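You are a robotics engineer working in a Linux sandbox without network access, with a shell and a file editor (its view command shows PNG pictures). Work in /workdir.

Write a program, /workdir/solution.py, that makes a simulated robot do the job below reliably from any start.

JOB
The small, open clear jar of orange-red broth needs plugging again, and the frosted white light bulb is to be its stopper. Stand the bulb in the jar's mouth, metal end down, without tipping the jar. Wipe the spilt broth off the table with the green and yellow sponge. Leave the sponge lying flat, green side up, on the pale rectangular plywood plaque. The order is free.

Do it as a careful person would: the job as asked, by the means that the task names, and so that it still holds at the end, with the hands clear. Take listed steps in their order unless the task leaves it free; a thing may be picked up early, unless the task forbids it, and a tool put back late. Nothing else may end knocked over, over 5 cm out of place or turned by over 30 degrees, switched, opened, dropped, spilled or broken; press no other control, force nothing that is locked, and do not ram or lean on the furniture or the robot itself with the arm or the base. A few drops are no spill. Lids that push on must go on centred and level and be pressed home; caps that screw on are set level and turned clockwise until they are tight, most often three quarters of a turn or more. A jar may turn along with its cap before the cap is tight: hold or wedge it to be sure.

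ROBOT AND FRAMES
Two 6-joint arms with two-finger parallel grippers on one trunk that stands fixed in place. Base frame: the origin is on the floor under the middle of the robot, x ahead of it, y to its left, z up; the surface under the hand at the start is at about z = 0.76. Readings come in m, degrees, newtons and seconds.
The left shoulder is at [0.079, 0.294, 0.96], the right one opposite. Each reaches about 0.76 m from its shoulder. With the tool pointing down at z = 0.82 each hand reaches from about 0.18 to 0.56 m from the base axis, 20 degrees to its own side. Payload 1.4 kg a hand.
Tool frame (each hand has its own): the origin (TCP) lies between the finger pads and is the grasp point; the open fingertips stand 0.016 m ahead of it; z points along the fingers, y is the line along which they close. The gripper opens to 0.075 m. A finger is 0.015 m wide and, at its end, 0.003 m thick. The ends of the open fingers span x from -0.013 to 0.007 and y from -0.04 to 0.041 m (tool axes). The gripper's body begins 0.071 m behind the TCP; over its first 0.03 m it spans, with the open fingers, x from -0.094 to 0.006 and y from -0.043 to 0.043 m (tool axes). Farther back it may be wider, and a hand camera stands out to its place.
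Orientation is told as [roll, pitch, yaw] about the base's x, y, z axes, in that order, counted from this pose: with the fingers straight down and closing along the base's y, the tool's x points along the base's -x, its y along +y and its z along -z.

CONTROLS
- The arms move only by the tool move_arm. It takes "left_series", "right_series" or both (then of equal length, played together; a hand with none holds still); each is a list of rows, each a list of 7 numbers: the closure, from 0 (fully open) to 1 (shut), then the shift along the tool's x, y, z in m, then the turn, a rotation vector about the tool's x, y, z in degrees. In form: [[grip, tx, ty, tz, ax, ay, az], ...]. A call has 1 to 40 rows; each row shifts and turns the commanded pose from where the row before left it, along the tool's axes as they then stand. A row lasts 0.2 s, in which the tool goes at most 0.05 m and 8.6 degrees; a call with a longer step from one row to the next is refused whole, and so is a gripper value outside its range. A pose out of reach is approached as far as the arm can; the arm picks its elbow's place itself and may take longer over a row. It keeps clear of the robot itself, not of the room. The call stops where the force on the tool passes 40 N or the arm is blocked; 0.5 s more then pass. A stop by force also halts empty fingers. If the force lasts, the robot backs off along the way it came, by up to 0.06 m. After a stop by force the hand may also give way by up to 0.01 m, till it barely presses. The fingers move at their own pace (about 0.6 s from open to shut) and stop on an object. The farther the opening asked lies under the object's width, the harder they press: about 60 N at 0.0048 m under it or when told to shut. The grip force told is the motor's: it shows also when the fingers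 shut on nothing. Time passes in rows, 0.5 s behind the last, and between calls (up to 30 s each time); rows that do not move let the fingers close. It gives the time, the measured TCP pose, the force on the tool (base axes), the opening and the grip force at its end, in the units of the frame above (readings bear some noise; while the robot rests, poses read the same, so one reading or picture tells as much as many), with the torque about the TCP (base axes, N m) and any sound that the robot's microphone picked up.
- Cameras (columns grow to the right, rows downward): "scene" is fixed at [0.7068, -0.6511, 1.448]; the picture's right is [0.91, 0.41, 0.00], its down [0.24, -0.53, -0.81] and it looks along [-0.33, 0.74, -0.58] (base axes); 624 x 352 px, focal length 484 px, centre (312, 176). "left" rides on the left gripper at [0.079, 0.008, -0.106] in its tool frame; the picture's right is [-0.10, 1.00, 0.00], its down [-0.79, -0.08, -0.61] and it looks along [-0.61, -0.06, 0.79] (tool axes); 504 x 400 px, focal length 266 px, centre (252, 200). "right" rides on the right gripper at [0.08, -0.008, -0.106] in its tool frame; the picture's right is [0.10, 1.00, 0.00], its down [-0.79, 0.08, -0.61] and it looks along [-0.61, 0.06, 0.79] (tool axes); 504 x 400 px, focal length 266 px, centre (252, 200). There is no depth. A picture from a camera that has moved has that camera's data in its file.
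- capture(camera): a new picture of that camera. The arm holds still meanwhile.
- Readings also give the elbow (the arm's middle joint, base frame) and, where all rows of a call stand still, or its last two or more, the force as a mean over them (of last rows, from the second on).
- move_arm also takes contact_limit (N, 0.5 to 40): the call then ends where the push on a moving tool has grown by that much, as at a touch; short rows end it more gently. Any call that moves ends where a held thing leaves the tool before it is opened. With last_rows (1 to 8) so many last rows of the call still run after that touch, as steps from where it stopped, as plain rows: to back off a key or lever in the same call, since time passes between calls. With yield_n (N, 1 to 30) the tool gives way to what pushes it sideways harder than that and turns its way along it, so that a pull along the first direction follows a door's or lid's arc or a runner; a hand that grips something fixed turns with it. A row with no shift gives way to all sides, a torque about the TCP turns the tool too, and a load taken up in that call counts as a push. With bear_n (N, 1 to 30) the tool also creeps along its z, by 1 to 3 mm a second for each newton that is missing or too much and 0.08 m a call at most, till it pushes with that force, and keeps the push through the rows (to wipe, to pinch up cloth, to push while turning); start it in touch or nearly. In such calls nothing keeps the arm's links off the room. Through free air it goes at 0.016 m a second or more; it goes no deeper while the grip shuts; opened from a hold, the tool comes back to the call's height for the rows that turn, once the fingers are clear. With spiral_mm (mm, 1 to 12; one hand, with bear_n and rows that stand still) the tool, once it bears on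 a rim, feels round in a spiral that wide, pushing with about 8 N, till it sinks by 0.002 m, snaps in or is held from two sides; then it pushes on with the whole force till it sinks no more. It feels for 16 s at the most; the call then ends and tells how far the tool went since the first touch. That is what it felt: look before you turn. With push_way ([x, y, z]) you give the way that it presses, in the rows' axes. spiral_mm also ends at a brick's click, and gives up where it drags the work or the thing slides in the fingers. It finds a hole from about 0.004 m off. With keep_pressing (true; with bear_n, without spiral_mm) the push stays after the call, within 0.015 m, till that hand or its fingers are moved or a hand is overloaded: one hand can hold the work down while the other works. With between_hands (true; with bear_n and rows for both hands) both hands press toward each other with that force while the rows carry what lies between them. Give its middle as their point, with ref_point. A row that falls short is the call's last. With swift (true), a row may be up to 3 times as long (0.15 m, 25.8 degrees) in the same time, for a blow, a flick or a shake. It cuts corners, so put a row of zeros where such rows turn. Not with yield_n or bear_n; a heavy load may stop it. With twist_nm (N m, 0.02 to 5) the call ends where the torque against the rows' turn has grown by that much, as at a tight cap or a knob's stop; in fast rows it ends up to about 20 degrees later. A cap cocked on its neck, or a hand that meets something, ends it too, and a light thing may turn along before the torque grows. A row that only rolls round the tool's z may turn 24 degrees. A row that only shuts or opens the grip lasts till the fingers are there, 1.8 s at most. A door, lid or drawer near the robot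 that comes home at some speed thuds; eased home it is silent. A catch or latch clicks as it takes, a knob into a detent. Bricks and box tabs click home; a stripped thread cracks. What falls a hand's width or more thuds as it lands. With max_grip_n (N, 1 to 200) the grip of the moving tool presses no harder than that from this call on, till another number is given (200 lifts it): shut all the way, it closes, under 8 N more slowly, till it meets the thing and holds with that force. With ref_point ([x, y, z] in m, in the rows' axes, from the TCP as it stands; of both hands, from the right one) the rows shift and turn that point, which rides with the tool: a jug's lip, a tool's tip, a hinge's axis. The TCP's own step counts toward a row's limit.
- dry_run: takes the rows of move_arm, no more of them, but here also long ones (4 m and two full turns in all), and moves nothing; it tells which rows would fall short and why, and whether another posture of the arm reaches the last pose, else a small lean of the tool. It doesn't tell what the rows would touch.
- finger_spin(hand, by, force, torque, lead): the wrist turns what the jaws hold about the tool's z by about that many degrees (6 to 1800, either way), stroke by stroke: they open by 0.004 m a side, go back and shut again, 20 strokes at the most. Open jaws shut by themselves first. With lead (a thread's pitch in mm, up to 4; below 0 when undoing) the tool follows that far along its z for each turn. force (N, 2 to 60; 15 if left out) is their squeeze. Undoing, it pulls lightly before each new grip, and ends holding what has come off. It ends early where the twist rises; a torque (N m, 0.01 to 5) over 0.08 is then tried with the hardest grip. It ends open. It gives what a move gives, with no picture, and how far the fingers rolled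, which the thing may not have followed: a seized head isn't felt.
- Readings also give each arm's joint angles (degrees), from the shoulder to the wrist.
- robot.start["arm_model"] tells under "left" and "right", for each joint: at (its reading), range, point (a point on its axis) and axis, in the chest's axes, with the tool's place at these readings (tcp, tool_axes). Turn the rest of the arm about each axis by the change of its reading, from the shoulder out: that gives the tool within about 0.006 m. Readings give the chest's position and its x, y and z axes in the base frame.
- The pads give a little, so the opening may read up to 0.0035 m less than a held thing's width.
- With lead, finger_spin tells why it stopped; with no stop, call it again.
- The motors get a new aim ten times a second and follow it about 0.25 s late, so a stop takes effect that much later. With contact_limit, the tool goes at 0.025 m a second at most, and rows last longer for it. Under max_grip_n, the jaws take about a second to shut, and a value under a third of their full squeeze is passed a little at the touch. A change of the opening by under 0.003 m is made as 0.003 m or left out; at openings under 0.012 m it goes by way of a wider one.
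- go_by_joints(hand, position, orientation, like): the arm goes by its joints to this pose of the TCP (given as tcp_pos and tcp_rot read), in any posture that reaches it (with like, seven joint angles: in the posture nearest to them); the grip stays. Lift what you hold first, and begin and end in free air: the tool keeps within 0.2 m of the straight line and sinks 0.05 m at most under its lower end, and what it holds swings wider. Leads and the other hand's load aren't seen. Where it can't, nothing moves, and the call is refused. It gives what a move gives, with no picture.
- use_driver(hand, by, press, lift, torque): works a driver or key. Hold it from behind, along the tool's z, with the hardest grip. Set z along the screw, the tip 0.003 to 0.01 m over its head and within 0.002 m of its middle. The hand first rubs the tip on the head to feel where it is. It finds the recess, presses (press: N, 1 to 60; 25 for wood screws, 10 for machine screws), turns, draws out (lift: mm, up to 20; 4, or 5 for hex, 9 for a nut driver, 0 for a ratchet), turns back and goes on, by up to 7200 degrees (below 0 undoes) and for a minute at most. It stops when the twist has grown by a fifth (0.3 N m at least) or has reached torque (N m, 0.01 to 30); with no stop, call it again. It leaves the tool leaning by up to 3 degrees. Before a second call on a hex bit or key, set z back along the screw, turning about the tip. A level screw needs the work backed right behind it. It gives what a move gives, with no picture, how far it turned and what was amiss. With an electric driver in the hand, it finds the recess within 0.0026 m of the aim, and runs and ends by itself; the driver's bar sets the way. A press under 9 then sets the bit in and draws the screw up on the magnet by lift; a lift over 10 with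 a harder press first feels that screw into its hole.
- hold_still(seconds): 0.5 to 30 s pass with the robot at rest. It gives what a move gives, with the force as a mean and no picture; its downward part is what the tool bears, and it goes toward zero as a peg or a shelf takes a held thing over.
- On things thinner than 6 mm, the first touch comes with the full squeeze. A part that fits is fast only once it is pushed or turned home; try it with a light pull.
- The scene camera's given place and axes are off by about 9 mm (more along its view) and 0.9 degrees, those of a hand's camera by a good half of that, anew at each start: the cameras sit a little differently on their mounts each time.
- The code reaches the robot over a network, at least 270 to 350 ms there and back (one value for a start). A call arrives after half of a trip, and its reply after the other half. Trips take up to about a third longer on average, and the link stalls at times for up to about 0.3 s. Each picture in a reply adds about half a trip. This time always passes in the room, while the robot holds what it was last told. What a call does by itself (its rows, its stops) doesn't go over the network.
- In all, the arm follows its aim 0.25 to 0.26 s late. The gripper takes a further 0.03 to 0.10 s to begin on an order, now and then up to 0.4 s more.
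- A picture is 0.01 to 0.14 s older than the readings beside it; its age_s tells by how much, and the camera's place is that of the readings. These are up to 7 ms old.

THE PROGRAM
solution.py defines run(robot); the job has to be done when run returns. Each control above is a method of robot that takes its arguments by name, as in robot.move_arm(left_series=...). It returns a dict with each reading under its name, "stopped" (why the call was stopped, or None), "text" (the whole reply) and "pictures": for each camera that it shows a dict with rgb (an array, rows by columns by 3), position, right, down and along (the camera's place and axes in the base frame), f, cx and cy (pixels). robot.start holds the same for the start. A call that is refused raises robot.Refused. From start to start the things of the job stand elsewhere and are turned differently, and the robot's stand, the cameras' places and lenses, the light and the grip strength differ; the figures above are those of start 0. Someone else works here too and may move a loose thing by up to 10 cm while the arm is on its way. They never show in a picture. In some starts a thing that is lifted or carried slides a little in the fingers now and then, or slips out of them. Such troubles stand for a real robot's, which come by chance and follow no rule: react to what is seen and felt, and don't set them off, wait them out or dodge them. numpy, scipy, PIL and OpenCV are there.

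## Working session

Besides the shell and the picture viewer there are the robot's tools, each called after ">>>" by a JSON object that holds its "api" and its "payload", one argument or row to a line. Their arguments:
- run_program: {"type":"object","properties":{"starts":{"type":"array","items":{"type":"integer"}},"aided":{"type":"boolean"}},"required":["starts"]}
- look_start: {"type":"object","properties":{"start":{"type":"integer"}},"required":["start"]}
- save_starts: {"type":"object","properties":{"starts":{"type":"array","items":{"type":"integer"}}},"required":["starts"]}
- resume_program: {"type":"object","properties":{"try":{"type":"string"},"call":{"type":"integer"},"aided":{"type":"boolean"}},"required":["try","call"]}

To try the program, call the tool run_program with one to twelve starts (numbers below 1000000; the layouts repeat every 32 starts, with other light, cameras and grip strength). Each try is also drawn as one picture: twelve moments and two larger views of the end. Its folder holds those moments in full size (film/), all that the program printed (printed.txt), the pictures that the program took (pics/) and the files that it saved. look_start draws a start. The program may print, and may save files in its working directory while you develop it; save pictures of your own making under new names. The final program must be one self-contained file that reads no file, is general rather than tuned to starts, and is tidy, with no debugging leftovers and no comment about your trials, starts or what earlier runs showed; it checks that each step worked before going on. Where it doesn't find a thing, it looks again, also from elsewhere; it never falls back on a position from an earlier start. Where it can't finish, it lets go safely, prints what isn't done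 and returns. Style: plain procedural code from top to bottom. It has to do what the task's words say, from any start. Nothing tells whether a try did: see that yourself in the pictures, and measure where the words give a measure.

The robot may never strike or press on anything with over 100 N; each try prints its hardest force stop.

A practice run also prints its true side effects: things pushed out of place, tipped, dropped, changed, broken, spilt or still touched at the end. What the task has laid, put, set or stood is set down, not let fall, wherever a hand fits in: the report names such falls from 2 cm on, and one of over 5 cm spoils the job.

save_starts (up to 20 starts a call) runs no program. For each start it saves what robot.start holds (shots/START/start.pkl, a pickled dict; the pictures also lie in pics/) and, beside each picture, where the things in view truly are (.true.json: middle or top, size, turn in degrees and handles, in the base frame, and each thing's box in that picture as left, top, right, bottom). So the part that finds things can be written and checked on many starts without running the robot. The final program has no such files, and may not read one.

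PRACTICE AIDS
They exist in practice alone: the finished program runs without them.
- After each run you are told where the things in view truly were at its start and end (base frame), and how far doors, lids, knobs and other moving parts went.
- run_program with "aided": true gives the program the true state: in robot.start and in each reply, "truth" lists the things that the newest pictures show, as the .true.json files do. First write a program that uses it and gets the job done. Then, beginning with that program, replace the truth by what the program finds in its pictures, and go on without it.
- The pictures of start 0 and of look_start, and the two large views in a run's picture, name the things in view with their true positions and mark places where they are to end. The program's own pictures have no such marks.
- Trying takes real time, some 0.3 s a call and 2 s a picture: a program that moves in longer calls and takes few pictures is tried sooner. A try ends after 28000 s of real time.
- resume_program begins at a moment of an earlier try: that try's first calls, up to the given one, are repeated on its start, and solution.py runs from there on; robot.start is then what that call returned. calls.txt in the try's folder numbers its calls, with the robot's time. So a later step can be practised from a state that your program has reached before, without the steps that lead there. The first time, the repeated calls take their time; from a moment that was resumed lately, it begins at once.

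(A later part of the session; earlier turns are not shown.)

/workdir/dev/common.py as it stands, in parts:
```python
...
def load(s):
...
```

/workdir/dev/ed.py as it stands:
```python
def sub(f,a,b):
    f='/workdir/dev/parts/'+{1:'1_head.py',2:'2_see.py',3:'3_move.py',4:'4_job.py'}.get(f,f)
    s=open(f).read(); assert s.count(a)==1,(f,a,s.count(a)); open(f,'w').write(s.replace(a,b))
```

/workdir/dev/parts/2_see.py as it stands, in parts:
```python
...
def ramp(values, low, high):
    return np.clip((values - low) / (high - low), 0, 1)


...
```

```bash
cd /workdir; cat dev/wrap.py dev/mk.py dev/ed.py dev/res.py dev/sum.sh dev/lg.sh; cat dev/t24.py; ls runs | tail -30
```

```text
import pickle, copy, time, traceback
np.set_printoptions(precision=3, suppress=True, linewidth=200)
_LOG = open('log.txt', 'w'); _REC = {'calls': [], 'looks': []}; _T = {}; _N = [0]; _W = [None]
def _P(*a): print(f'[{_N[0]}]', *a, file=_LOG, flush=True)
def _truth(L):
    for t in L:
        if 'centre' not in t: continue
        y = t.get('yaw', 0)
        if 'corners' in t:
            c = np.array(t['corners'])[:, :2]; d = c[0]-c[3]+c[1]-c[2]; d2 = c[0]-c[1]+c[3]-c[2]
            if np.linalg.norm(d2) > np.linalg.norm(d): d = d2
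            y = np.degrees(np.arctan2(d[1], d[0]))
        n = {'frosted bulb': 'bulb', 'bead jar': 'jar', 'plywood plaque': 'plaque', 'wide craft stick': 'stick', 'white mixing cup': 'cup', 'sponge': 'sponge'}.get(t['name'])
        if not n: continue
        v = np.array([*t['centre'], y, t.get('tilt', 0)]); w = _W[0]
        hs = [h for h in HANDS if w and w['held'][h] and w['held'][h]['name'] == n]
        if hs:
            F = hand_frame(w, hs[0]) @ w['held'][hs[0]]['offset']; p = pose_of(F)
            c = F[:3, 3] - F[:3, 2] * (0.016 if n == 'sponge' else 0.023)
            _P('   held', n, 'true-est', ((v[:3]-c)*1e3).round(0), 'tilt true', v[4], 'est', p[4:].round(0), 'dyaw %.0f' % wrap(v[3]-p[3], 180) if n == 'sponge' else '', ('corners z', [k[2] for k in t['corners']]) if n == 'sponge' else '')
        elif n in _T and np.linalg.norm(v[:3]-_T[n][:3]) > 0.004: _P('   TRUTH MOVED', n, _T[n], '->', v)
        _T[n] = v
class _R:
    def __init__(s, r): s.r = r; s.start = r.start; s.Refused = r.Refused; s.caps = 0
    def capture(s, **k):
        r = s.r.capture(**k); _N[0] += 1; _truth(r.get('truth', []))
        for p in r['pictures'].values(): p['n'] = s.caps
        s.caps += 1
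        _REC['calls'].append(('capture', k, {'pictures': {c: {a: b for a, b in p.items() if a != 'rgb'} for c, p in r['pictures'].items()}, 'truth': r.get('truth')})); return r
    def move_arm(s, **k):
        r = s.r.move_arm(**k); _N[0] += 1; h = 'left' if 'left_series' in k else 'right'
        _REC['calls'].append(('move_arm', k, {a: b for a, b in r.items() if a != 'pictures'}))
        w = dict(_W[0], reply=r); snd = [l for l in r['text'].splitlines() if 'sound' in l.lower() or 'heard' in l.lower()]
        print(f'[{_N[0]}]  mv', h[0], len(k[h+'_series']), hand_pose(w, h), 'F', np.round(r[h+'_ft_force']).astype(int), 'w', r[h+'_gripper_width'], r[h+'_finger_force'], 't', r['time'], *[a for a in k if 'series' not in a], r['stopped'] or '', *snd, file=_LOG, flush=True)
        return r
def _trace(name):
    f = globals()[name]
    def g(*a, **k):
        _P('>', name, *[x for x in a[1:] if isinstance(x, (str, list))])
        try: return f(*a, **k)
        except (Setback, Unfinished) as e:
            if not getattr(e, 'told', 0): _P('!!', name, type(e).__name__, e); e.told = 1
            raise
    globals()[name] = g
for _n in 'look_around pick_sponge locate_spill wipe lay_sponge pick_bulb seat_bulb release recover clean_up plug_jar let_go put_bulb_back turn_bulb'.split():
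    if _n in globals(): _trace(_n)
_new_world, _make_shot, _read_shots, _run, _check_spill = new_world, make_shot, read_shots, run, check_spill
def new_world(r): _W[0] = _new_world(r); return _W[0]
def make_shot(w, c, p): s = _make_shot(w, c, p); s['n'] = p.get('n', -1); return s
def _state(w): return copy.deepcopy({k: v for k, v in w.items() if k not in ('robot', 'reply')}) | {'reply': {a: b for a, b in w['reply'].items() if a != 'pictures'}}
def read_shots(w, shots):
    _REC['looks'].append((_N[0], _state(w), [(s['camera'], s['n']) for s in shots], copy.deepcopy(_T))); t0 = time.time()
    old = copy.deepcopy(w['things']); r = _read_shots(w, shots); th = w['things']
    for n in r:
        if n in old and n != 'stick' and len(w['aligned']) and np.linalg.norm((th[n]-old[n])[:3]) > 0.012: _P('   EST MOVED', n, old[n][:4], '->', th[n][:4])
    _P('look', *[s['camera'][0] + ':' + ','.join(sorted(n[:2] for n in s['shows'])) for s in shots], '|', *[(f"{n[:2]}({(th[n][0]-_T[n][0])*1e3:.0f},{(th[n][1]-_T[n][1])*1e3:.0f})" if n in _T else f"{n[:2]}{th[n][:4]}") for n in sorted(r)], '%.1fs' % (time.time()-t0))
    return r
_fit_held_bulb = fit_held_bulb
def fit_held_bulb(w, s):
    o, share = _fit_held_bulb(w, s); _P('   bulbfit %.2f' % share, (o[:3, 3]*1e3).round(1), pose_of(hand_frame(w, s['camera']) @ o)[4:].round(0), 'true tilt', _T['bulb'][4] if 'bulb' in _T else None); return o, share
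def check_spill(*a):
    r = _check_spill(*a); sp = a[0]['spill']; _P('spill left', None if sp is None else (len(sp), sp.mean(0), np.ptp(sp, axis=0))); return r
def run(robot):
    _truth(robot.start.get('truth', [])); _REC['start'] = {a: b for a, b in robot.start.items() if a != 'pictures'}
    try: _run(_R(robot))
    except Exception: _P(traceback.format_exc()); raise
    finally: _REC['end'] = _state(_W[0]); pickle.dump(_REC, open('rec.pkl', 'wb'))
import sys,glob
# usage: mk.py [extra files...]  -> solution.py
src=''.join(open(f).read() for f in sorted(glob.glob('/workdir/dev/parts/*.py')))
for f in sys.argv[1:]: src+='\n\n'+open(f).read()
open('/workdir/solution.py','w').write(src); compile(src,'s','exec'); print(len(src.splitlines()),'lines')
def sub(f,a,b):
    f='/workdir/dev/parts/'+{1:'1_head.py',2:'2_see.py',3:'3_move.py',4:'4_job.py'}.get(f,f)
    s=open(f).read(); assert s.count(a)==1,(f,a,s.count(a)); open(f,'w').write(s.replace(a,b))
"""res.py RUN CALL body.py : builds solution.py that resumes from the world at the look of that call"""
import sys,pickle,base64,subprocess,zlib
R=pickle.load(open(f'/workdir/runs/{sys.argv[1]}/rec.pkl','rb')); n=int(sys.argv[2])
w=[l for l in R['looks'] if l[0]<=n][-1][1]
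blob=base64.b64encode(zlib.compress(pickle.dumps(w)))
open('/tmp/res_extra.py','w').write(f'''
import base64, zlib
def _run(robot):
    w = pickle.loads(zlib.decompress(base64.b64decode({blob!r}))); w = dict(_new_world(_Fake()), **w) if 0 else w; [w.setdefault(k, v) for k, v in (('lead', dict.fromkeys(HANDS, np.zeros(6))), ('barred', dict(left=[], right=[])), ('set down', set()))]; w['robot'] = robot; _W[0] = w; _N[0] = {n}
    w['reply'] = robot.start if 'left_tcp_pos' in robot.start else w['reply']
    body(w)
def snap(w, h='left'):
    r = w['robot'].capture(camera=h); t = [x for x in r.get('truth', []) if x['name'] == 'sponge' and 'corners' in x]
    if t: _P('SNAP', t[0]['centre'], [k[2] for k in t[0]['corners']], 'hand', hand_pose(w, h))
'''+open(sys.argv[3]).read())
subprocess.run(['python','/workdir/dev/mk.py','/workdir/dev/wrap.py','/tmp/res_extra.py'])
#!/bin/bash
for d in "$@"; do echo "== $d $(grep -c '  mv ' $d/log.txt) moves"; awk '/> (wipe|lay_sponge|seat_bulb|pick_bulb|pick_sponge|release|plug_jar|clean_up)/{st=$3} /!!/||/Traceback/||/EST MOVED/||/heard/{print} /spill left \(/{n++; if(n>1)print} /TRUTH MOVED/{ if(!(st=="release" && ($4=="sponge"||$4=="bulb"))) print}' $d/log.txt | tr -s ' ' | cut -c1-130; done
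#!/bin/bash
# compact log: drop moves and held lines
grep -v -e '  mv ' -e ' held ' "$1/log.txt" | cut -c1-${2:-150}
from common import *
from lib import S
R=Run('017_start104'); n,w,shots,T=R.at(S,57)
S.loosen(w,'left'); poses,errors,sg,placed=S.spot_things(w,shots,['plaque','stick','jar','bulb']); print(poses['plaque'],placed)
for s,nm,sh in sg:
    if nm=='plaque': print(s['camera'],sh.astype(int))
fe=S.find_edges
def f(shot,name,*a):
    r=fe(shot,name,*a)
    if name=='plaque': print(shot['camera'][0],a[-1],np.round(r,1))
    return r
S.find_edges=f
r=S.refine(w,sg,poses,placed,errors); print(r[0]['plaque'],r[3])
015_start21
015_start22
015_start23
015_start24
015_start25
015_start26
015_start27
015_start28
015_start29
015_start30
015_start31
015_start46
016_start25
017_start100
017_start101
017_start102
017_start103
017_start104
017_start105
017_start106
017_start107
017_start108
017_start109
017_start110
017_start126
018_start106
019_start106
020_start106
021_start106
022_start106
```

```bash
cd /workdir/dev; cat common.py lib.py; python - <<'E'
from ed import sub
sub(2,'''            "pale": neutral * ramp(b / g, 0.42, 0.54) * ramp(b / g, 0.93, 0.84) * ramp(g, 70, 110),''','''            "pale": neutral * ramp(b / g, 0.54, 0.64) * ramp(b / g, 0.93, 0.84) * ramp(g, 70, 110),''')
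E
python mk.py wrap.py; python t24.py; cat t21.py t22.py; nproc
```

```text
import pickle,json,numpy as np,cv2
from scipy.spatial.transform import Rotation
np.set_printoptions(precision=4,suppress=True,linewidth=170)
def load(s):
    st=pickle.load(open(f'/workdir/shots/{s}/start.pkl','rb')); T={}; B={}
    for c in ['scene','left','right']:
        B[c]={}
        for t in json.load(open(f'/workdir/shots/{s}/pics/000_{c}.true.json'))['things']:
            if 'centre' in t:
                T[t['name']]=t
                if 'box' in t: B[c][t['name']]=t['box']
    return st,truth(T.values()),B
def truth(L):
    T={}
    for t in L:
        if 'centre' not in t: continue
        y=t.get('yaw',0)
        if 'corners' in t:
            c=np.array(t['corners'])[:,:2]; d=c[0]-c[3]+c[1]-c[2]; d2=c[0]-c[1]+c[3]-c[2]
            if np.linalg.norm(d2)>np.linalg.norm(d): d=d2
            y=np.degrees(np.arctan2(d[1],d[0]))
        n={'frosted bulb':'bulb','bead jar':'jar','plywood plaque':'plaque','wide craft stick':'stick','white mixing cup':'cup'}.get(t['name'],t['name'])
        T[n]=np.array([*t['centre'],y])
    return T
def proj(p,X):
    d=np.asarray(X)-p['position']; z=d@p['along']
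    return np.stack([p['cx']+p['f']*(d@p['right'])/z,p['cy']+p['f']*(d@p['down'])/z],-1)
import glob,os
def pic(f):
    j=json.load(open(f[:-4]+'.json')); p={k:(np.array(v) if isinstance(v,list) else v) for k,v in j.items()}
    p['rgb']=cv2.imread(f)[...,::-1].copy(); return p
class Run:
    def __init__(s,d):
        s.d='/workdir/runs/'+d; s.R=pickle.load(open(s.d+'/rec.pkl','rb')); s.files=[f for f in sorted(glob.glob(s.d+'/pics/*.png')) if not os.path.basename(f).startswith('000_')]
    def pic(s,c,n): return pic(s.d+f'/pics/000_{c}.png') if n<0 else pic(s.files[n])
    def look(s,S,i):
        import copy
        n,w,sh,T=s.R['looks'][i]; w=copy.deepcopy(w); shots=[]
        for c,k in sh:
            p=s.pic(c,k); x=S.make_shot(w,c,p); x['rgb']=p['rgb']; shots.append(x)
        return n,w,shots,T
    def at(s,S,n): return s.look(S,[l[0] for l in s.R['looks']].index(n))
def dots(im,m,col=(0,255,255),k=1):
    for u in m: cv2.circle(im,tuple(int(x) for x in np.clip(u*k+(k-1)/2+.5,-99,9999)),1,col,-1)
import glob,types,sys
def build(names=None):
    return ''.join(open(f).read() for f in sorted(glob.glob('/workdir/dev/parts/*.py')))
S=types.ModuleType('S'); exec(compile(build(),'sol','exec'),S.__dict__)
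class Fake:
    def __init__(s,st): s.start=st
1417 lines
[  0.3467  -0.0863   0.772  112.       0.       0.    ] {'stick', 'bulb', 'plaque', 'jar'}
scene [0 0 0 0 0 0 1 1 1 1 1 1 1 1 1 1 1 1 1 1 1 1 1 1 1 1 1 1 1 1 1 0 0 0]
s 8 [ 0.   0.8  0.8  0.8  0.5  0.2  0.  -0.2 -0.5 -0.8 -0.8 -0.2 -0.5 -0.5 -0.8 -1.  -1.  -1.   0.5  0.8  0.2  0.   0.  -0.5 -0.2]
s 6 [-0.2  0.   0.   0.   0.2  0.2  0.   0.   0.   0.   0.  -0.2  0.   0.  -0.2 -0.2  0.   0.   0.   0.2 -0.2  0.   0.  -0.2  1.2]
s 4 [-0.2  0.   0.   0.   0.2  0.2  0.   0.   0.   0.   0.   0.   0.   0.2 -0.2 -0.2  0.   0.   0.   0.2 -0.2  0.   0.  -0.2  1.2]
s 3 [-0.2  0.   0.   0.   0.   0.2  0.   0.   0.   0.   0.   0.   0.   0.2 -0.2 -0.2  0.   0.   0.   0.2 -0.2  0.   0.  -0.2  1.2]
s 2 [-0.2  0.   0.   0.   0.   0.   0.   0.  -0.2 -0.2  0.   0.   0.   0.2 -0.2 -0.2  0.   0.   0.   0.2 -0.2  0.   0.  -0.2  1.5]
s 2 [-0.2  0.   0.   0.   0.   0.2  0.   0.   0.   0.   0.   0.   0.   0.2 -0.2 -0.2  0.   0.2  0.   0.2 -0.2  0.   0.  -0.2  1.5]
[  0.3454  -0.0844   0.772  114.5877   0.       0.    ] [np.float64(0.96), np.float64(0.9583333333333334), np.float64(0.9333333333333333), np.float64(1.0), np.float64(0.3684210526315789)]
"""replay all looks of runs; compare with what the run itself got (next recorded state) and the truth"""
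import sys,re
from common import *
from lib import S
from multiprocessing import Pool
def job(d):
    R=Run(d); out=[]; log=open(R.d+'/log.txt').read().splitlines()
    for i in range(len(R.R['looks'])):
        n,w,shots,T=R.look(S,i); old={k:v.copy() for k,v in w['things'].items()}
        st=[l.split()[2] for l in log if re.match(r'\[\d+\] > (pick_|wipe|lay_|seat_|release|look_around|locate)',l) and int(l[1:l.index(']')])<n]; st=st[-1] if st else '-'
        was=[l for l in log if l.startswith(f'[{n}] look')][0].split('|')[0].split()[2:]
        sc={}; o=S.search
        def sp(w,s,c,nm,e=None):
            r=o(w,s,c,nm); sc[s['camera'][0],nm[:2]]=r[1]; return r
        S.search=sp; seen=S.read_shots(w,shots); S.search=o
        nxt=R.R['looks'][i+1][1] if i+1<len(R.R['looks']) else R.R['end']
        dif={k[:2]:np.linalg.norm((w['things'][k]-nxt['things'][k])[:2])*1e3 for k in seen if k in nxt['things']}
        jump={k[:2]:np.linalg.norm((w['things'][k]-old[k])[:2])*1e3 for k in seen if k in old}
        out.append(dict(d=d,n=n,st=st,was=was,now=[s['camera'][0]+':'+','.join(sorted(x[:2] for x in s['shows'])) for s in shots],seen=sorted(x[:2] for x in seen),sc=sc,dif=dif,jump=jump))
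    return out
if __name__=='__main__':
    ds=[os.path.basename(d) for p in sys.argv[1:] for d in sorted(glob.glob('/workdir/runs/'+p))]
    with Pool(2) as P: O=sum(P.map(job,ds,1),[])
    pickle.dump(O,open('/tmp/t21.pkl','wb'))
import pickle,numpy as np,collections
O=pickle.load(open('/tmp/t21.pkl','rb')); print(len(O))
tg={'pick_sponge':'sp','lay_sponge':'pl','pick_bulb':'bu','seat_bulb':'ja'}
G=collections.defaultdict(list); k=0; last=None
for o in O:
    k=k+1 if (o['d'],o['st'])==last else 0; last=(o['d'],o['st'])
    if o['st'] in tg:
        t=tg[o['st']]; h=o['now'][-1][0]
        G[o['st'],k].append((o['sc'].get(('s',t),0),o['sc'].get((h,t),0),t in o['seen'],t in o['now'][-1],t in o['was'][-1]))
for g,v in sorted(G.items()):
    v=np.array(v,float); print(g,len(v),'scene',np.percentile(v[:,0],[0,20,50]).round(2),'hand',np.percentile(v[:,1],[0,20,50,100]).round(2),'seen',v[:,2].sum(),'hand now/was',v[:,3].sum(),v[:,4].sum())
for o in O:
    j={k:round(v) for k,v in o['jump'].items() if v>(25 if k=='st' else 9) and o['n']>7}; d={k:round(v) for k,v in o['dif'].items() if v>(25 if k=='st' else 4)}
    if j or d: print(o['d'],o['n'],o['st'],o['was'],o['now'],'jump',j,'dif',d)
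2
```

```bash
cd /workdir/dev; grep -n "look\|MOVED" ../runs/017_start104/log.txt | sed -n 1,30p | cut -c1-170; cp -r parts /tmp/parts_replay; (OMP_NUM_THREADS=1 python t21.py '017_*' > /tmp/t21.out 2>&1; python t22.py > /tmp/t22.out 2>&1) &
sleep 5; grep -v " held " ../runs/017_start101/log.txt | cut -c1-150
```

```text
1:[0] look s:bu,ja,pl,sp,st | bu[ 0.471 -0.135  0.84   0.   ] ja[ 0.593  0.025  0.843 -0.   ] pl[  0.345  -0.079   0.772 115.4  ] sp[  0.387   0.213   0.792 175.587] st[ 
4:[1] > look_around left
6:[4] look s:bu,ja,pl,sp,st l:bu,ja,pl,sp,st | bu[ 0.474 -0.138  0.84   0.   ] ja[0.596 0.018 0.843 0.   ] pl[  0.348  -0.081   0.772 114.961] sp[  0.392   0.207   0.792 
8:[7] look s:bu,ja,pl,sp,st l:bu,ja,pl,st | bu[ 0.473 -0.139  0.84   0.   ] ja[ 0.596  0.018  0.843 -0.   ] pl[  0.348  -0.081   0.772 114.8  ] sp[  0.392   0.207   0.792
11:[10] look s:bu,ja,pl,sp,st l:bu,sp,st | bu[ 0.472 -0.139  0.84   0.   ] ja[ 0.594  0.017  0.843 -0.   ] pl[  0.345  -0.082   0.772 114.729] sp[  0.389   0.206   0.792 
13:[13] look s:bu,ja,pl,sp,st l:st | bu[ 0.473 -0.139  0.84   0.   ] ja[ 0.595  0.016  0.843 -0.   ] pl[  0.347  -0.082   0.772 114.674] sp[ 0.391  0.206  0.792 -4.766] s
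16:[16] look s:bu,ja,pl,sp,st l:sp,st | bu[ 0.472 -0.14   0.84   0.   ] ja[ 0.594  0.016  0.843 -0.   ] pl[  0.345  -0.083   0.772 114.693] sp[ 0.389  0.205  0.792 -5.111
18:[19] look s:bu,ja,pl,sp,st l:sp,st | bu[ 0.471 -0.141  0.84   0.   ] ja[ 0.594  0.015  0.843 -0.   ] pl[  0.345  -0.084   0.772 114.8  ] sp[  0.388   0.205   0.792 174
27:[28] look s:bu,ja,pl,st l:bu,st | bu[ 0.472 -0.141  0.84   0.   ] ja[ 0.594  0.015  0.843 -0.   ] pl[  0.345  -0.083   0.772 114.672] st[  0.654   0.11    0.762 156.89
49:[50] look s:bu,ja,pl,st l:bu,st | bu[ 0.472 -0.141  0.84   0.   ] ja[ 0.594  0.014  0.843 -0.   ] pl[  0.345  -0.084   0.772 114.603] st[  0.655   0.11    0.762 156.82
54:[54] look s:bu,ja,pl,st l:pl,st | bu[ 0.472 -0.141  0.84   0.   ] ja[ 0.594  0.014  0.843 -0.   ] pl[  0.345  -0.084   0.772 114.584] st[  0.654   0.11    0.762 156.73
56:[57]    EST MOVED plaque [  0.345  -0.084   0.772 114.584] -> [  0.334  -0.059   0.772 114.009]
57:[57] look s:bu,ja,pl,st l:bu,pl | bu[ 0.472 -0.142  0.84   0.   ] ja[ 0.594  0.014  0.843 -0.   ] pl[  0.334  -0.059   0.772 114.009] st[  0.654   0.11    0.762 156.73
64:[61]    EST MOVED plaque [  0.334  -0.059   0.772 114.009] -> [  0.345  -0.084   0.772 114.498]
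65:[61] look s:bu,ja,pl,st l:pl,st | bu[ 0.472 -0.142  0.84   0.   ] ja[ 0.594  0.014  0.843 -0.   ] pl[  0.345  -0.084   0.772 114.498] st[  0.654   0.11    0.762 156.74
67:[64] look s:bu,ja,pl,st l:bu,pl,st | bu[ 0.471 -0.142  0.84   0.   ] ja[ 0.594  0.014  0.843 -0.   ] pl[  0.345  -0.084   0.772 114.584] st[  0.654   0.109   0.762 156
69:[67] look s:bu,ja,pl,st l:bu | bu[ 0.471 -0.142  0.84   0.   ] ja[ 0.594  0.014  0.843 -0.   ] pl[  0.345  -0.084   0.772 114.341] st[  0.654   0.11    0.762 156.77 ] 
76:[74] look s:bu,ja,sp,st l:sp | bu[ 0.472 -0.142  0.84   0.   ] ja[ 0.595  0.013  0.843 -0.   ] sp[  0.347  -0.083   0.804 114.564] st[  0.655   0.109   0.762 156.6  ] 
79:[75] > look_around right ['jar', 'bulb']
81:[78] look s:bu,ja,sp,st r:bu,ja,sp,st | bu[ 0.472 -0.141  0.84   0.   ] ja[0.595 0.013 0.843 0.   ] sp[  0.347  -0.084   0.804 114.185] st[  0.656   0.109   0.762 156.
83:[81] look s:bu,ja,st r:bu,ja,sp,st | bu[ 0.472 -0.142  0.84   0.   ] ja[0.595 0.013 0.843 0.   ] sp[  0.347  -0.087   0.804 114.571] st[  0.656   0.109   0.762 156.42 
86:[84] look s:bu,ja,sp,st r:bu,ja,st | bu[ 0.472 -0.142  0.84   0.   ] ja[0.595 0.013 0.843 0.   ] sp[  0.347  -0.084   0.804 114.611] st[  0.656   0.109   0.762 156.434
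88:[87] look s:bu,ja,st r:bu,ja,st | bu[ 0.472 -0.143  0.84   0.   ] ja[0.595 0.013 0.843 0.   ] st[  0.655   0.109   0.762 156.676] 1.7s
90:[90] look s:bu,ja,sp,st r:ja,st | bu[ 0.473 -0.143  0.84   0.   ] ja[ 0.595  0.013  0.843 -0.   ] sp[  0.346  -0.086   0.804 114.449] st[  0.655   0.109   0.762 -22.00
102:[102] look s:ja,sp,st r:ja,st | ja[ 0.595  0.013  0.843 -0.001] sp[  0.347  -0.085   0.804 115.193] st[  0.657   0.109   0.762 157.451] 0.9s
106:[106] look s:ja,sp,st r:st | ja[0.596 0.013 0.843 0.   ] sp[  0.348  -0.085   0.804 115.23 ] st[  0.656   0.111   0.762 157.145] 0.9s
112:[112] look s:ja,sp,st r:ja,st | ja[ 0.596  0.014  0.843 -0.001] sp[  0.348  -0.085   0.804 115.203] st[  0.659   0.109   0.762 157.   ] 1.3s
119:[118] look s:bu,ja,sp,st r:bu,ja,st | bu[0.596 0.014 0.879 0.   ] ja[ 0.596  0.014  0.843 -0.001] sp[  0.348  -0.085   0.804 115.15 ] st[  0.657   0.11    0.762 157.0
[0] look s:bu,ja,pl,sp,st | bu[ 0.449 -0.146  0.84   0.   ] ja[ 0.569 -0.096  0.843 -0.001] pl[ 0.334 -0.08   0.772 88.956] sp[  0.426   0.263   0.792
[1]  mv r 7 [  0.251  -0.452   0.99  -24.7     9.6    -0.3  ] F [ 3 -1  1] w 0.0749 0.0 t 3.1 
[1] > clean_up
[1] > look_around left
[2]  mv l 9 [  0.331   0.181   0.98  -24.6    19.4     0.2  ] F [ 3 -1  2] w 0.0749 0.1 t 5.8 
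[4]    EST MOVED sponge [  0.426   0.263   0.792 100.752] -> [  0.408   0.264   0.792 100.697]
[4]    EST MOVED jar [ 0.569 -0.096  0.843 -0.001] -> [ 0.555 -0.094  0.843 -0.   ]
[4]    EST MOVED bulb [ 0.449 -0.146  0.84   0.   ] -> [ 0.435 -0.144  0.84   0.   ]
[4]    EST MOVED plaque [ 0.334 -0.08   0.772 88.956] -> [ 0.319 -0.077  0.772 89.302]
[4] look s:bu,ja,pl,sp,st l:bu,pl,sp,st | bu[ 0.435 -0.144  0.84   0.   ] ja[ 0.555 -0.094  0.843 -0.   ] pl[ 0.319 -0.077  0.772 89.302] sp[  0.408  
[5]  mv l 6 [  0.396   0.122   0.961 -39.746  30.32   -0.176] F [-3  2 -1] w 0.0749 0.0 t 10.7 
[7] look s:bu,ja,pl,sp,st l:bu,ja,pl,st | bu[ 0.435 -0.144  0.84   0.   ] ja[ 0.555 -0.094  0.843 -0.001] pl[ 0.319 -0.077  0.772 89.185] sp[  0.409  
[7] > locate_spill
[8]  mv l 8 [  0.346   0.254   0.929 -11.456  20.506  -0.11 ] F [ 2 -1  0] w 0.0749 0.1 t 15.8 
[10] look s:bu,ja,pl,sp,st l:ja,sp,st | bu[ 0.431 -0.141  0.84   0.   ] ja[ 0.551 -0.091  0.843 -0.   ] pl[ 0.315 -0.075  0.772 89.293] sp[  0.403   0
[11]  mv l 9 [  0.437   0.171   0.867 -18.418  20.388  -0.241] F [0 0 2] w 0.0749 0.1 t 21.2 
[13] look s:bu,ja,pl,sp,st l:st | bu[ 0.43  -0.141  0.84   0.   ] ja[ 0.55  -0.091  0.843 -0.   ] pl[ 0.314 -0.075  0.772 89.402] sp[ 0.403  0.268  0.
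[13] > pick_sponge
[14]  mv l 15 [  0.399   0.298   0.895 -80.131  19.479   0.48 ] F [0 0 2] w 0.0749 0.1 t 29.2 
[16] look s:bu,ja,pl,sp,st l:bu,ja,pl,sp,st | bu[ 0.427 -0.138  0.84   0.   ] ja[ 0.547 -0.088  0.843 -0.   ] pl[ 0.311 -0.072  0.772 89.523] sp[  0.3
[17]  mv l 5 [  0.399   0.274   0.833 -79.003  19.908  -0.254] F [-1  0  1] w 0.0749 0.1 t 35.3 
[19] look s:bu,ja,pl,sp,st l:sp,st | bu[ 0.427 -0.138  0.84   0.   ] ja[ 0.546 -0.087  0.843 -0.   ] pl[ 0.31  -0.071  0.772 89.552] sp[  0.398   0.27
[20]  mv l 4 [  0.399   0.275   0.818 -78.87   19.737  -0.254] F [0 0 3] w 0.0749 0.0 t 41.2 
[21]  mv l 4 [  0.398   0.273   0.8   -78.963  19.734  -0.048] F [0 1 1] w 0.0749 0.0 t 42.8 
[22]  mv l 4 [  0.398   0.273   0.785 -79.158  20.219   0.362] F [0 0 2] w 0.0749 0.1 t 44.6 
[24]  mv l 4 [  0.393   0.273   0.798 -78.894  20.154  -0.733] F [-1  0 -2] w 0.0365 7.4 t 47.6 
[25]  mv l 5 [  0.399   0.273   0.824 -78.982  20.239  -0.336] F [-1 -1 -2] w 0.0365 7.2 t 49.4 
[25] > wipe
[26]  mv l 23 [  0.423   0.047   0.871 -19.436  21.319   0.595] F [-3  3  1] w 0.0365 7.0 t 55.0 
[28] look s:bu,ja,pl,st l:bu,st | bu[ 0.426 -0.137  0.84   0.   ] ja[ 0.545 -0.087  0.843 -0.   ] pl[ 0.31  -0.071  0.772 89.531] st[  0.609   0.113  
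[28] spill left (1000, array([0.487, 0.155, 0.76 ]), array([0.066, 0.074, 0.   ]))
[29]  mv l 11 [  0.455   0.099   0.815 -18.569  20.317   0.184] F [0 0 2] w 0.0365 7.7 t 60.9 
[30]  mv l 3 [  0.454   0.099   0.8   -18.569  20.318   0.184] F [0 0 2] w 0.0365 7.7 t 62.4 
[31]  mv l 3 [  0.455   0.098   0.789 -18.768  20.316  -0.014] F [-3  2  3] w 0.0365 7.0 t 63.9 
[32]  mv l 2 [  0.455   0.098   0.786 -18.867  20.112   0.079] F [-2  1  4] w 0.0369 8.2 t 65.1 
[33]  mv l 5 [  0.455   0.098   0.785 -18.767  20.216  -0.018] F [ 2 -2  6] w 0.0369 8.5 t 67.1 bear_n push_way 
[34]  mv l 10 [  0.49    0.175   0.782 -18.717  22.259  -4.367] F [ 0 -4  5] w 0.0369 8.0 t 70.0 bear_n push_way 
[35]  mv l 3 [  0.497   0.198   0.782 -18.838  22.542  -3.845] F [-4 -3  5] w 0.0369 8.2 t 71.4 bear_n push_way 
[36]  mv l 11 [  0.478   0.14    0.78  -18.552  24.326   5.377] F [5 3 7] w 0.0369 8.6 t 74.5 bear_n push_way 
[37]  mv l 6 [  0.454   0.09    0.781 -18.443  24.285   3.713] F [-1  5  8] w 0.0369 8.1 t 76.6 bear_n push_way 
[38]  mv l 11 [  0.478   0.148   0.778 -18.727  24.709  -5.897] F [-1 -5  6] w 0.0369 8.5 t 79.7 bear_n push_way 
[39]  mv l 6 [  0.493   0.205   0.779 -18.87   24.33   -4.375] F [-3 -4  5] w 0.0369 8.9 t 81.8 bear_n push_way 
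[40]  mv l 11 [  0.474   0.145   0.777 -18.562  25.01    5.505] F [-3  6  8] w 0.0369 8.9 t 84.9 bear_n push_way 
[41]  mv l 6 [  0.451   0.092   0.779 -18.448  24.688   3.627] F [-1  6  7] w 0.0369 8.9 t 86.9 bear_n push_way 
[42]  mv l 4 [  0.44    0.084   0.786 -18.671  20.995   0.082] F [-2  3  3] w 0.0369 7.8 t 88.6 
[43]  mv l 6 [  0.435   0.095   0.794 -18.834  17.263  -0.035] F [-1  0 -2] w 0.0365 7.4 t 90.6 
[44]  mv l 7 [  0.454   0.098   0.826 -18.356  19.33   -0.053] F [ 0  0 -2] w 0.0365 7.6 t 92.9 
[45]  mv l 2 [  0.456   0.097   0.831 -19.068  20.21   -0.016] F [-2  1 -1] w 0.0365 7.4 t 94.2 
[46]  mv l 2 [  0.455   0.098   0.83  -18.766  20.116  -0.021] F [ 5 -2  0] w 0.0365 7.4 t 95.4 
[47]  mv l 5 [  0.418   0.054   0.858 -19.047  19.629   0.178] F [-3  3 -3] w 0.0365 7.7 t 97.6 
[49] look s:bu,ja,pl,st l:bu,st | bu[ 0.426 -0.137  0.84   0.   ] ja[ 0.545 -0.087  0.843 -0.   ] pl[ 0.309 -0.071  0.772 89.472] st[  0.608   0.114  
[49] spill left None
[49] > lay_sponge
[50]  mv l 13 [  0.433   0.018   0.916 -64.943  21.155   0.849] F [0 0 0] w 0.0365 7.6 t 103.2 
[51]  mv l 3 [  0.431   0.017   0.906 -65.536  20.35    0.515] F [0 0 2] w 0.0365 7.7 t 104.6 
[53] look s:bu,ja,pl,st l:ja,pl | bu[ 0.426 -0.137  0.84   0.   ] ja[ 0.545 -0.087  0.843 -0.001] pl[ 0.309 -0.071  0.772 89.002] st[  0.608   0.114  
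[54]  mv l 16 [  0.308  -0.07    0.854 -91.019  20.115  -0.452] F [0 0 1] w 0.0365 7.2 t 110.9 
[56] look s:bu,ja,pl,st l:bu | bu[ 0.426 -0.137  0.84   0.   ] ja[ 0.545 -0.087  0.843 -0.   ] pl[ 0.309 -0.071  0.772 89.164] st[  0.608   0.114   0.
[57]  mv l 4 [  0.309  -0.071   0.837 -90.936  20.227  -0.316] F [0 0 1] w 0.0365 7.3 t 114.5 
[58]  mv l 4 [  0.309  -0.072   0.82  -91.23   20.017  -0.127] F [0 1 2] w 0.0365 7.5 t 116.2 
[59]  mv l 4 [  0.309  -0.072   0.804 -91.229  20.211   0.08 ] F [0 0 2] w 0.0365 7.9 t 117.9 
[59] > release left [(0.04, 0), (0.08, 0.02)]
[60]  mv l 3 [  0.309  -0.071   0.802 -91.229  20.113  -0.024] F [0 0 3] w 0.0745 0.1 t 119.6 
[61]  mv l 11 [  0.307  -0.05    0.87  -90.726  18.805  -0.787] F [ 0 -1 -2] w 0.0745 0.1 t 122.7 
[63] look s:bu,ja,sp,st l:bu,sp | bu[ 0.427 -0.137  0.84   0.   ] ja[ 0.546 -0.087  0.843 -0.   ] sp[ 0.309 -0.073  0.804 88.642] st[  0.609   0.114  
[64]  mv l 23 [ 0.261  0.42   0.989  9.983 10.44  -1.01 ] F [-2 -2 -2] w 0.0745 0.1 t 130.4 
[64] > plug_jar
[64] > look_around right ['jar', 'bulb']
[65]  mv r 13 [ 0.3   -0.223  0.981 29.6   24.8   -0.3  ] F [ 0 -2  0] w 0.0749 0.1 t 134.8 
[67] look s:bu,ja,sp,st r:bu,ja,sp,st | bu[ 0.427 -0.137  0.84   0.   ] ja[ 0.546 -0.086  0.842 -0.   ] sp[ 0.31  -0.074  0.804 88.886] st[  0.61    0
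[68]  mv r 8 [ 0.417 -0.236  0.948 50.25  39.687  0.252] F [-3  0 -2] w 0.0749 0.0 t 139.7 
[70] look s:bu,ja,st r:bu,ja,sp,st | bu[ 0.427 -0.137  0.84   0.   ] ja[ 0.546 -0.086  0.843  0.   ] sp[ 0.311 -0.075  0.804 88.502] st[  0.609   0.11
[70] > pick_bulb right
[71]  mv r 9 [ 0.346 -0.177  0.963 23.808 45.337  0.273] F [5 1 3] w 0.0749 0.0 t 145.2 
[73] look s:bu,ja,sp,st r:bu,ja,st | bu[ 0.427 -0.137  0.84   0.   ] ja[ 0.546 -0.086  0.843 -0.   ] sp[ 0.31  -0.074  0.804 89.082] st[  0.61    0.11
[74]  mv r 4 [ 0.382 -0.158  0.918 23.998 45.829  0.135] F [ 0 -2  2] w 0.0749 0.0 t 149.8 
[76] look s:bu,ja,st r:bu,st | bu[ 0.427 -0.137  0.84   0.   ] ja[ 0.546 -0.087  0.843 -0.   ] st[  0.609   0.114   0.762 156.36 ] 1.3s
[77]  mv r 7 [ 0.391 -0.152  0.867 23.799 43.97  -0.022] F [-4 -1  1] w 0.0749 0.0 t 154.9 
[79] look s:bu,ja,st r:bu,st | bu[ 0.427 -0.137  0.84   0.   ] ja[ 0.546 -0.087  0.843 -0.   ] st[  0.609   0.114   0.762 156.543] 1.3s
[80]  mv r 4 [ 0.407 -0.145  0.856 23.673 43.961  0.085] F [-2  0  1] w 0.0749 0.1 t 159.4 
[81]  mv r 4 [ 0.423 -0.138  0.843 24.228 45.198 -0.41 ] F [-2  0  1] w 0.0749 0.0 t 161.1 
[82]  mv r 3 [ 0.424 -0.138  0.843 24.216 45.297 -0.393] F [-3 -1  1] w 0.0589 17.1 t 163.6 max_grip_n 
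[83]  mv r 3 [ 0.423 -0.139  0.852 24.201 44.593 -0.413] F [ 1  0 -3] w 0.0589 16.9 t 165.1 
[84]  mv r 4 [ 0.424 -0.139  0.873 24.254 44.986 -0.346] F [ 0  0 -3] w 0.0589 16.4 t 166.8 
[85]  mv r 3 [ 0.424 -0.139  0.888 24.009 45.35   0.118] F [ 0  2 -3] w 0.0589 16.3 t 168.3 
[86]  mv r 5 [ 0.423 -0.139  0.932 23.993 44.647  0.099] F [-1  0 -3] w 0.0589 16.4 t 170.2 
[87]    bulbfit 0.80 [ 2.6  0.2 -7.2] [-2.  1.] true tilt None
[87] > seat_bulb right
[88]  mv r 9 [ 0.514 -0.17   0.966 25.076 47.918 -0.601] F [0 0 2] w 0.0589 16.4 t 173.8 
[89]  mv r 3 [ 0.511 -0.17   0.952 25.023 46.861 -0.096] F [0 1 3] w 0.0589 16.3 t 175.3 
[91] look s:ja,sp,st r:ja,st | ja[ 0.547 -0.086  0.843 -0.   ] sp[ 0.31  -0.073  0.804 88.559] st[  0.61    0.115   0.762 156.443] 0.9s
[91]    bulbfit 0.90 [ 2.   0.2 -6.8] [2. 1.] true tilt None
[92]  mv r 8 [ 0.541 -0.09   0.952 26.046 45.757 -0.729] F [1 0 1] w 0.0589 16.1 t 180.0 
[93]  mv r 2 [ 0.54  -0.091  0.947 25.376 44.669 -0.714] F [-5 -3 -2] w 0.0589 16.8 t 181.3 
[94]  mv r 2 [ 0.541 -0.089  0.95  25.551 44.893 -0.979] F [-4 -2 -2] w 0.0589 16.3 t 182.5 
[96] look s:ja,sp,st r:ja,st | ja[ 0.547 -0.086  0.843 -0.003] sp[ 0.311 -0.073  0.804 89.022] st[  0.61    0.115   0.762 156.644] 0.9s
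[96]    bulbfit 0.76 [ 2.4  0.2 -6.9] [-2. -0.] true tilt None
[97]  mv r 2 [ 0.543 -0.087  0.945 26.148 45.701 -1.324] F [5 1 0] w 0.0589 16.2 t 186.0 
[98]  mv r 2 [ 0.542 -0.088  0.953 25.615 46.79  -0.939] F [4 2 0] w 0.0589 16.1 t 187.3 
[99]  mv r 3 [ 0.541 -0.088  0.942 25.576 47.099 -0.986] F [6 2 1] w 0.0589 16.3 t 188.8 
[100]  mv r 4 [ 0.542 -0.088  0.929 25.399 47.679 -0.682] F [1 1 1] w 0.0589 16.1 t 190.6 
[101]  mv r 2 [ 0.541 -0.089  0.922 25.516 46.774 -0.74 ] F [-2  0  0] w 0.0589 17.0 t 191.8 
[103] look s:ja,sp,st r:ja,st | ja[ 0.548 -0.086  0.843 -0.   ] sp[ 0.311 -0.073  0.804 89.486] st[  0.61    0.115   0.762 156.638] 0.7s
[103]    bulbfit 0.78 [ 2.4  0.1 -6.9] [-0.  0.] true tilt None
[104]  mv r 4 [ 0.541 -0.087  0.903 25.545 46.742 -0.693] F [2 1 2] w 0.0589 16.3 t 195.6 
[105]  mv r 4 [ 0.543 -0.087  0.884 25.481 47.246 -0.705] F [0 1 3] w 0.0589 16.7 t 197.3 
[105] > release right [(np.float64(0.04108810189104703), np.float64(0.04372376794137185)), (0.08, 0.08)]
[106]  mv r 3 [ 0.543 -0.088  0.884 25.481 47.245 -0.705] F [0 2 2] w 0.0749 0.0 t 199.0 
[107]  mv r 14 [ 0.474 -0.122  0.956 25.357 46.638 -0.809] F [3 2 0] w 0.0749 0.1 t 202.6 
[109] look s:bu,ja,sp,st r:bu,ja,st | bu[ 0.548 -0.086  0.879  0.   ] ja[ 0.548 -0.086  0.843 -0.001] sp[ 0.311 -0.073  0.804 88.913] st[  0.611   0.1
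[110]  mv r 16 [  0.246  -0.453   0.991 -24.927   9.771  -0.36 ] F [-2  2 -2] w 0.0749 0.0 t 208.7 
```

```bash
cd /workdir/dev; cat /tmp/t21.out /tmp/t22.out 2>/dev/null; pgrep -f t21.py; python - <<'E'
import json
for t in json.load(open('/workdir/shots/3/pics/000_scene.true.json'))['things']: print({k:v for k,v in t.items() if k not in('box','corners')})
E
```

```text
257
('lay_sponge', 0) 12 scene [0.72 0.89 0.98] hand [0.69 0.92 0.99 1.  ] seen 12.0 hand now/was 12.0 12.0
('lay_sponge', 1) 12 scene [0.33 0.54 0.64] hand [0.13 0.25 0.33 0.57] seen 12.0 hand now/was 2.0 3.0
('lay_sponge', 2) 1 scene [1. 1. 1.] hand [0.97 0.97 0.97 0.97] seen 1.0 hand now/was 1.0 1.0
('lay_sponge', 3) 1 scene [1. 1. 1.] hand [0.99 0.99 0.99 0.99] seen 1.0 hand now/was 1.0 1.0
('lay_sponge', 4) 1 scene [0.7 0.7 0.7] hand [0.56 0.56 0.56 0.56] seen 1.0 hand now/was 0.0 0.0
('pick_bulb', 0) 11 scene [1. 1. 1.] hand [0.94 0.99 1.   1.  ] seen 11.0 hand now/was 11.0 11.0
('pick_bulb', 1) 11 scene [0.59 1.   1.  ] hand [0.83 0.93 0.94 1.  ] seen 11.0 hand now/was 11.0 11.0
('pick_bulb', 2) 11 scene [0.4  0.76 1.  ] hand [0.27 0.49 0.67 0.89] seen 11.0 hand now/was 9.0 9.0
('pick_sponge', 0) 13 scene [0.96 1.   1.  ] hand [0.79 0.94 1.   1.  ] seen 13.0 hand now/was 13.0 13.0
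('pick_sponge', 1) 13 scene [0.51 0.9  0.98] hand [1. 1. 1. 1.] seen 13.0 hand now/was 13.0 13.0
('seat_bulb', 0) 11 scene [0.25 0.49 0.9 ] hand [0.57 0.89 0.95 1.  ] seen 11.0 hand now/was 11.0 11.0
('seat_bulb', 1) 11 scene [0.81 0.86 0.88] hand [0.2  0.33 0.52 0.84] seen 11.0 hand now/was 9.0 7.0
('seat_bulb', 2) 11 scene [0.62 0.75 0.79] hand [0.23 0.48 0.64 0.66] seen 11.0 hand now/was 10.0 9.0
('seat_bulb', 3) 1 scene [0.74 0.74 0.74] hand [0.63 0.63 0.63 0.63] seen 1.0 hand now/was 1.0 1.0
017_start100 77 pick_bulb ['s:bu,ja,sp,st', 'r:bu,st'] ['s:bu,ja,sp,st', 'r:bu,st'] jump {} dif {'sp': 14}
017_start100 88 seat_bulb ['s:ja,sp,st', 'r:ja,st'] ['s:ja,sp,st', 'r:ja,st'] jump {'sp': 14} dif {}
017_start103 77 pick_bulb ['s:bu,sp,st', 'r:ja,sp'] ['s:bu,ja,sp,st', 'r:ja,sp'] jump {} dif {'ja': 24}
017_start103 88 seat_bulb ['s:ja,sp,st', 'r:ja,st'] ['s:ja,sp,st', 'r:ja,st'] jump {'ja': 24} dif {}
017_start104 57 lay_sponge ['s:bu,ja,pl,st', 'l:bu,pl'] ['s:bu,ja,pl,st', 'l:'] jump {} dif {'pl': 27}
017_start104 61 lay_sponge ['s:bu,ja,pl,st', 'l:pl,st'] ['s:bu,ja,pl,st', 'l:bu,pl,st'] jump {'pl': 27} dif {}
017_start107 19 pick_sponge ['s:bu,ja,pl,sp,st', 'l:pl,sp,st'] ['s:bu,ja,pl,sp,st', 'l:pl,sp,st'] jump {} dif {'pl': 10}
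017_start107 30 look_around ['s:bu,ja,pl,sp,st', 'l:ja,pl,sp'] ['s:bu,ja,pl,sp,st', 'l:ja,pl,sp,st'] jump {'pl': 9} dif {}
017_start107 37 pick_sponge ['s:bu,ja,pl,sp,st', 'l:pl,sp,st'] ['s:bu,ja,pl,sp,st', 'l:pl,sp,st'] jump {} dif {'pl': 11}
017_start108 52 lay_sponge ['s:bu,ja,pl,st', 'l:bu,pl'] ['s:bu,ja,pl', 'l:bu,pl,st'] jump {} dif {'st': 491}
017_start108 66 look_around ['s:bu,ja,sp,st', 'r:bu,ja,sp'] ['s:bu,ja,sp', 'r:bu,ja,pl,sp,st'] jump {'st': 494} dif {'st': 494}
017_start108 79 pick_bulb ['s:bu,ja,sp,st', 'r:bu,ja'] ['s:bu,ja,sp', 'r:bu,ja,st'] jump {'st': 491} dif {'st': 492}
017_start109 46 wipe ['s:bu,ja', 'l:bu,st'] ['s:bu,ja', 'l:bu,pl,st'] jump {'st': 138} dif {}
017_start110 63 release ['s:bu,ja,sp,st', 'l:sp'] ['s:bu,ja,sp,st', 'l:pl,sp'] jump {'sp': 12} dif {}
{'name': 'frosted bulb', 'centre': [0.48, -0.09, 0.817], 'size': [0.06, 0.06, 0.106], 'yaw': -90.0, 'tilt': 0, 'foot_top_z': [0.764, 0.87]}
{'name': 'bead jar', 'top': [0.474, 0.007, 0.764], 'size': [0.045, 0.045], 'yaw': 82.0}
{'name': 'sponge', 'centre': [0.374, 0.167, 0.776], 'top_z': 0.792}
{'name': 'plywood plaque', 'top': [0.322, -0.029, 0.772], 'size': [0.06, 0.06], 'yaw': -6.0}
{'name': 'plywood plaque', 'centre': [0.322, -0.029, 0.766], 'size': [0.11, 0.075, 0.012], 'yaw': 82.0, 'tilt': 0, 'foot_top_z': [0.76, 0.772]}
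{'name': 'bead jar', 'centre': [0.474, 0.007, 0.809], 'size': [0.066, 0.066, 0.098], 'yaw': 82.0, 'tilt': 0, 'foot_top_z': [0.76, 0.858]}
{'name': 'tweezers arm', 'centre': [0.601, -0.335, 0.764], 'moves': 'turns', 'axis': [0.0, 0.0, 1.0], 'pivot': [0.551, -0.325, 0.764], 'now': -0.0, 'shut_open': [0.0, 4.0]}
{'name': 'tweezers', 'centre': [0.611, -0.327, 0.764], 'size': [0.011, 0.124, 0.008], 'yaw': -90.0, 'tilt': 0, 'foot_top_z': [0.76, 0.768]}
{'name': 'white mixing cup', 'centre': [0.48, -0.09, 0.79], 'size': [0.068, 0.066, 0.06], 'yaw': -90.0, 'tilt': 0, 'foot_top_z': [0.76, 0.82]}
{'name': 'hard rubber glue board', 'centre': [0.64, -0.51, 0.761], 'size': [0.2, 0.2, 0.003], 'yaw': -88.0, 'tilt': 0, 'foot_top_z': [0.76, 0.763]}
```

```bash
cd /workdir/dev; grep " look " ../runs/017_start108/log.txt | sed 's/|.*st\[/| st[/' | cut -c1-100; grep " look " ../runs/017_start109/log.txt | sed 's/|.*st\[/| st[/' | cut -c1-100 | sed -n 5,12p; cat t20.py; python - <<'E'
import json
for s in (12,13):
  for t in json.load(open(f'/workdir/shots/{s}/pics/000_scene.true.json'))['things']:
    if 'centre' in t: print(s,t['name'],t['centre'],t.get('size'))
E
```

```text
[0] look s:bu,ja,pl,sp | bu[ 0.501 -0.2    0.84   0.   ] ja[ 0.502 -0.075  0.843 -0.   ] pl[  0.381 
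[4] look s:bu,ja,pl,sp l:bu,pl,sp,st | st[  0.674   0.056   0.762 157.059] 1.9s
[7] look s:bu,ja,pl,sp l:bu,ja,pl,st | st[  0.674   0.053   0.762 157.021] 1.8s
[10] look s:bu,ja,pl,sp l:ja,sp,st | st[  0.67    0.057   0.762 156.891] 4.8s
[13] look s:bu,ja,pl,sp l:ja,st | st[  0.664   0.056   0.762 157.137] 4.4s
[16] look s:bu,ja,pl,sp l:sp,st | st[  0.659   0.058   0.762 157.445] 4.7s
[19] look s:bu,ja,pl,sp l:sp,st | st[  0.658   0.06    0.762 157.661] 7.5s
[29] look s:bu,ja,pl l:st | st[  0.662   0.061   0.762 156.69 ] 1.1s
[49] look s:bu,ja,pl l: | bu[ 0.479 -0.195  0.84   0.   ] ja[ 0.478 -0.07   0.843 -0.   ] pl[  0.357
[52] look s:bu,ja,pl,st l:bu,pl | st[  0.17    0.024   0.762 159.272] 1.8s
[55] look s:bu,ja,pl,st l: | st[  0.172   0.024   0.762 159.335] 1.3s
[62] look s:bu,ja,sp,st l:bu,sp | st[  0.172   0.026   0.762 158.932] 1.6s
[66] look s:bu,ja,sp,st r:bu,ja,sp | st[  0.172   0.027   0.762 158.93 ] 1.5s
[69] look s:bu,ja,sp,st r:bu,ja | st[  0.171   0.026   0.762 158.943] 1.5s
[72] look s:bu,ja,sp,st r:bu,ja | st[  0.17    0.027   0.762 158.847] 3.7s
[75] look s:bu,ja,sp,st r:bu,ja | st[  0.17    0.027   0.762 158.805] 1.4s
[79] look s:bu,ja,sp,st r:bu,ja | st[  0.169   0.026   0.762 158.737] 1.5s
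[90] look s:ja,sp,st r:ja | st[  0.17    0.027   0.762 158.825] 1.3s
[95] look s:ja,sp r: | ja[ 0.474 -0.07   0.843 -0.   ] sp[  0.355  -0.181   0.804 139.334] 1.1s
[99] look s:ja,sp r: | ja[ 0.474 -0.07   0.843 -0.   ] sp[  0.356  -0.181   0.804 139.166] 1.2s
[109] look s:bu,ja,sp,st r:bu,ja | st[  0.169   0.027   0.762 158.655] 1.5s
[13] look s:bu,ja,pl l:ja,st | st[  0.618   0.124   0.762 158.417] 5.2s
[16] look s:bu,ja,pl,sp l:sp,st | st[  0.804   0.192   0.762 144.565] 1.4s
[19] look s:bu,ja,pl l:sp,st | st[  0.748   0.158   0.762 142.661] 1.6s
[28] look s:bu,ja l:bu,pl | bu[ 0.434 -0.131  0.84   0.   ] ja[ 0.476 -0.036  0.843 -0.   ] pl[ 0.31
[46] look s:bu,ja l:bu,st | st[  0.612   0.123   0.762 158.14 ] 1.2s
[49] look s:bu,ja,pl l: | bu[ 0.433 -0.13   0.84   0.   ] ja[ 0.474 -0.035  0.843 -0.001] pl[ 0.311 
[52] look s:bu,ja,pl l:pl | bu[ 0.43  -0.131  0.84   0.   ] ja[ 0.471 -0.037  0.843 -0.001] pl[ 0.30
[55] look s:bu,ja,pl l: | bu[ 0.43  -0.131  0.84   0.   ] ja[ 0.471 -0.037  0.843 -0.001] pl[ 0.307 
import sys
from common import *
from lib import S
ims=[]
for a in sys.argv[1:]:
    d,n,name=a.split(':'); R=Run(d)
    _,w,shots,T=R.at(S,int(n)); old=w['things'].get(name); old=None if old is None else old.copy()
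    o=S.search
    def sp(w,s,c,nm,e=None):
        r=o(w,s,c,nm)
        if nm==name: print(' ',s['camera'],r[0],round(r[1],2),'at expected',None if e is None else S.rate_poses(s,c,nm,e[None],0.003).round(2))
        return r
    S.search=sp; print(a,old); S.read_shots(w,shots); S.search=o; row=[]; print('  ->',w['things'].get(name),[name in s['shows'] for s in shots])
    for s in shots:
        cam=S.true_camera(w,s,w['errors']); im=s['rgb'][...,::-1].copy()
        for p,c in ((old,(0,255,0)),(w['things'].get(name),(255,0,255))):
            if p is not None: dots(im,S.draw(s,cam,S.outline(name,S.frame_of(p),cam[:3,3]))[0],c)
        row.append(cv2.resize(im,None,fx=352/im.shape[0],fy=352/im.shape[0]))
    ims.append(np.hstack(row))
cv2.imwrite('/workdir/pics/looks.png',np.vstack(ims))
12 frosted bulb [0.48, -0.19, 0.817] [0.06, 0.06, 0.106]
12 sponge [0.36, 0.191, 0.776] None
12 bead jar [0.48, -0.064, 0.809] [0.066, 0.066, 0.098]
12 plywood plaque [0.358, -0.177, 0.766] [0.11, 0.075, 0.012]
12 white mixing cup [0.48, -0.19, 0.79] [0.068, 0.066, 0.06]
12 wide craft stick [0.664, 0.063, 0.761] [0.15, 0.018, 0.002]
12 tweezers arm [0.601, -0.435, 0.764] None
12 tweezers [0.611, -0.427, 0.764] [0.011, 0.124, 0.008]
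13 frosted bulb [0.43, -0.14, 0.817] [0.06, 0.06, 0.106]
13 sponge [0.285, 0.2, 0.776] None
13 plywood plaque [0.309, 0.008, 0.766] [0.11, 0.075, 0.012]
13 bead jar [0.473, -0.045, 0.809] [0.066, 0.066, 0.098]
13 tweezers arm [0.551, -0.385, 0.764] None
13 tweezers [0.561, -0.377, 0.764] [0.011, 0.124, 0.008]
13 white mixing cup [0.43, -0.14, 0.79] [0.068, 0.066, 0.06]
13 wide craft stick [0.614, 0.113, 0.761] [0.15, 0.018, 0.002]
13 hard rubber glue board [0.59, -0.56, 0.761] [0.2, 0.2, 0.003]
```

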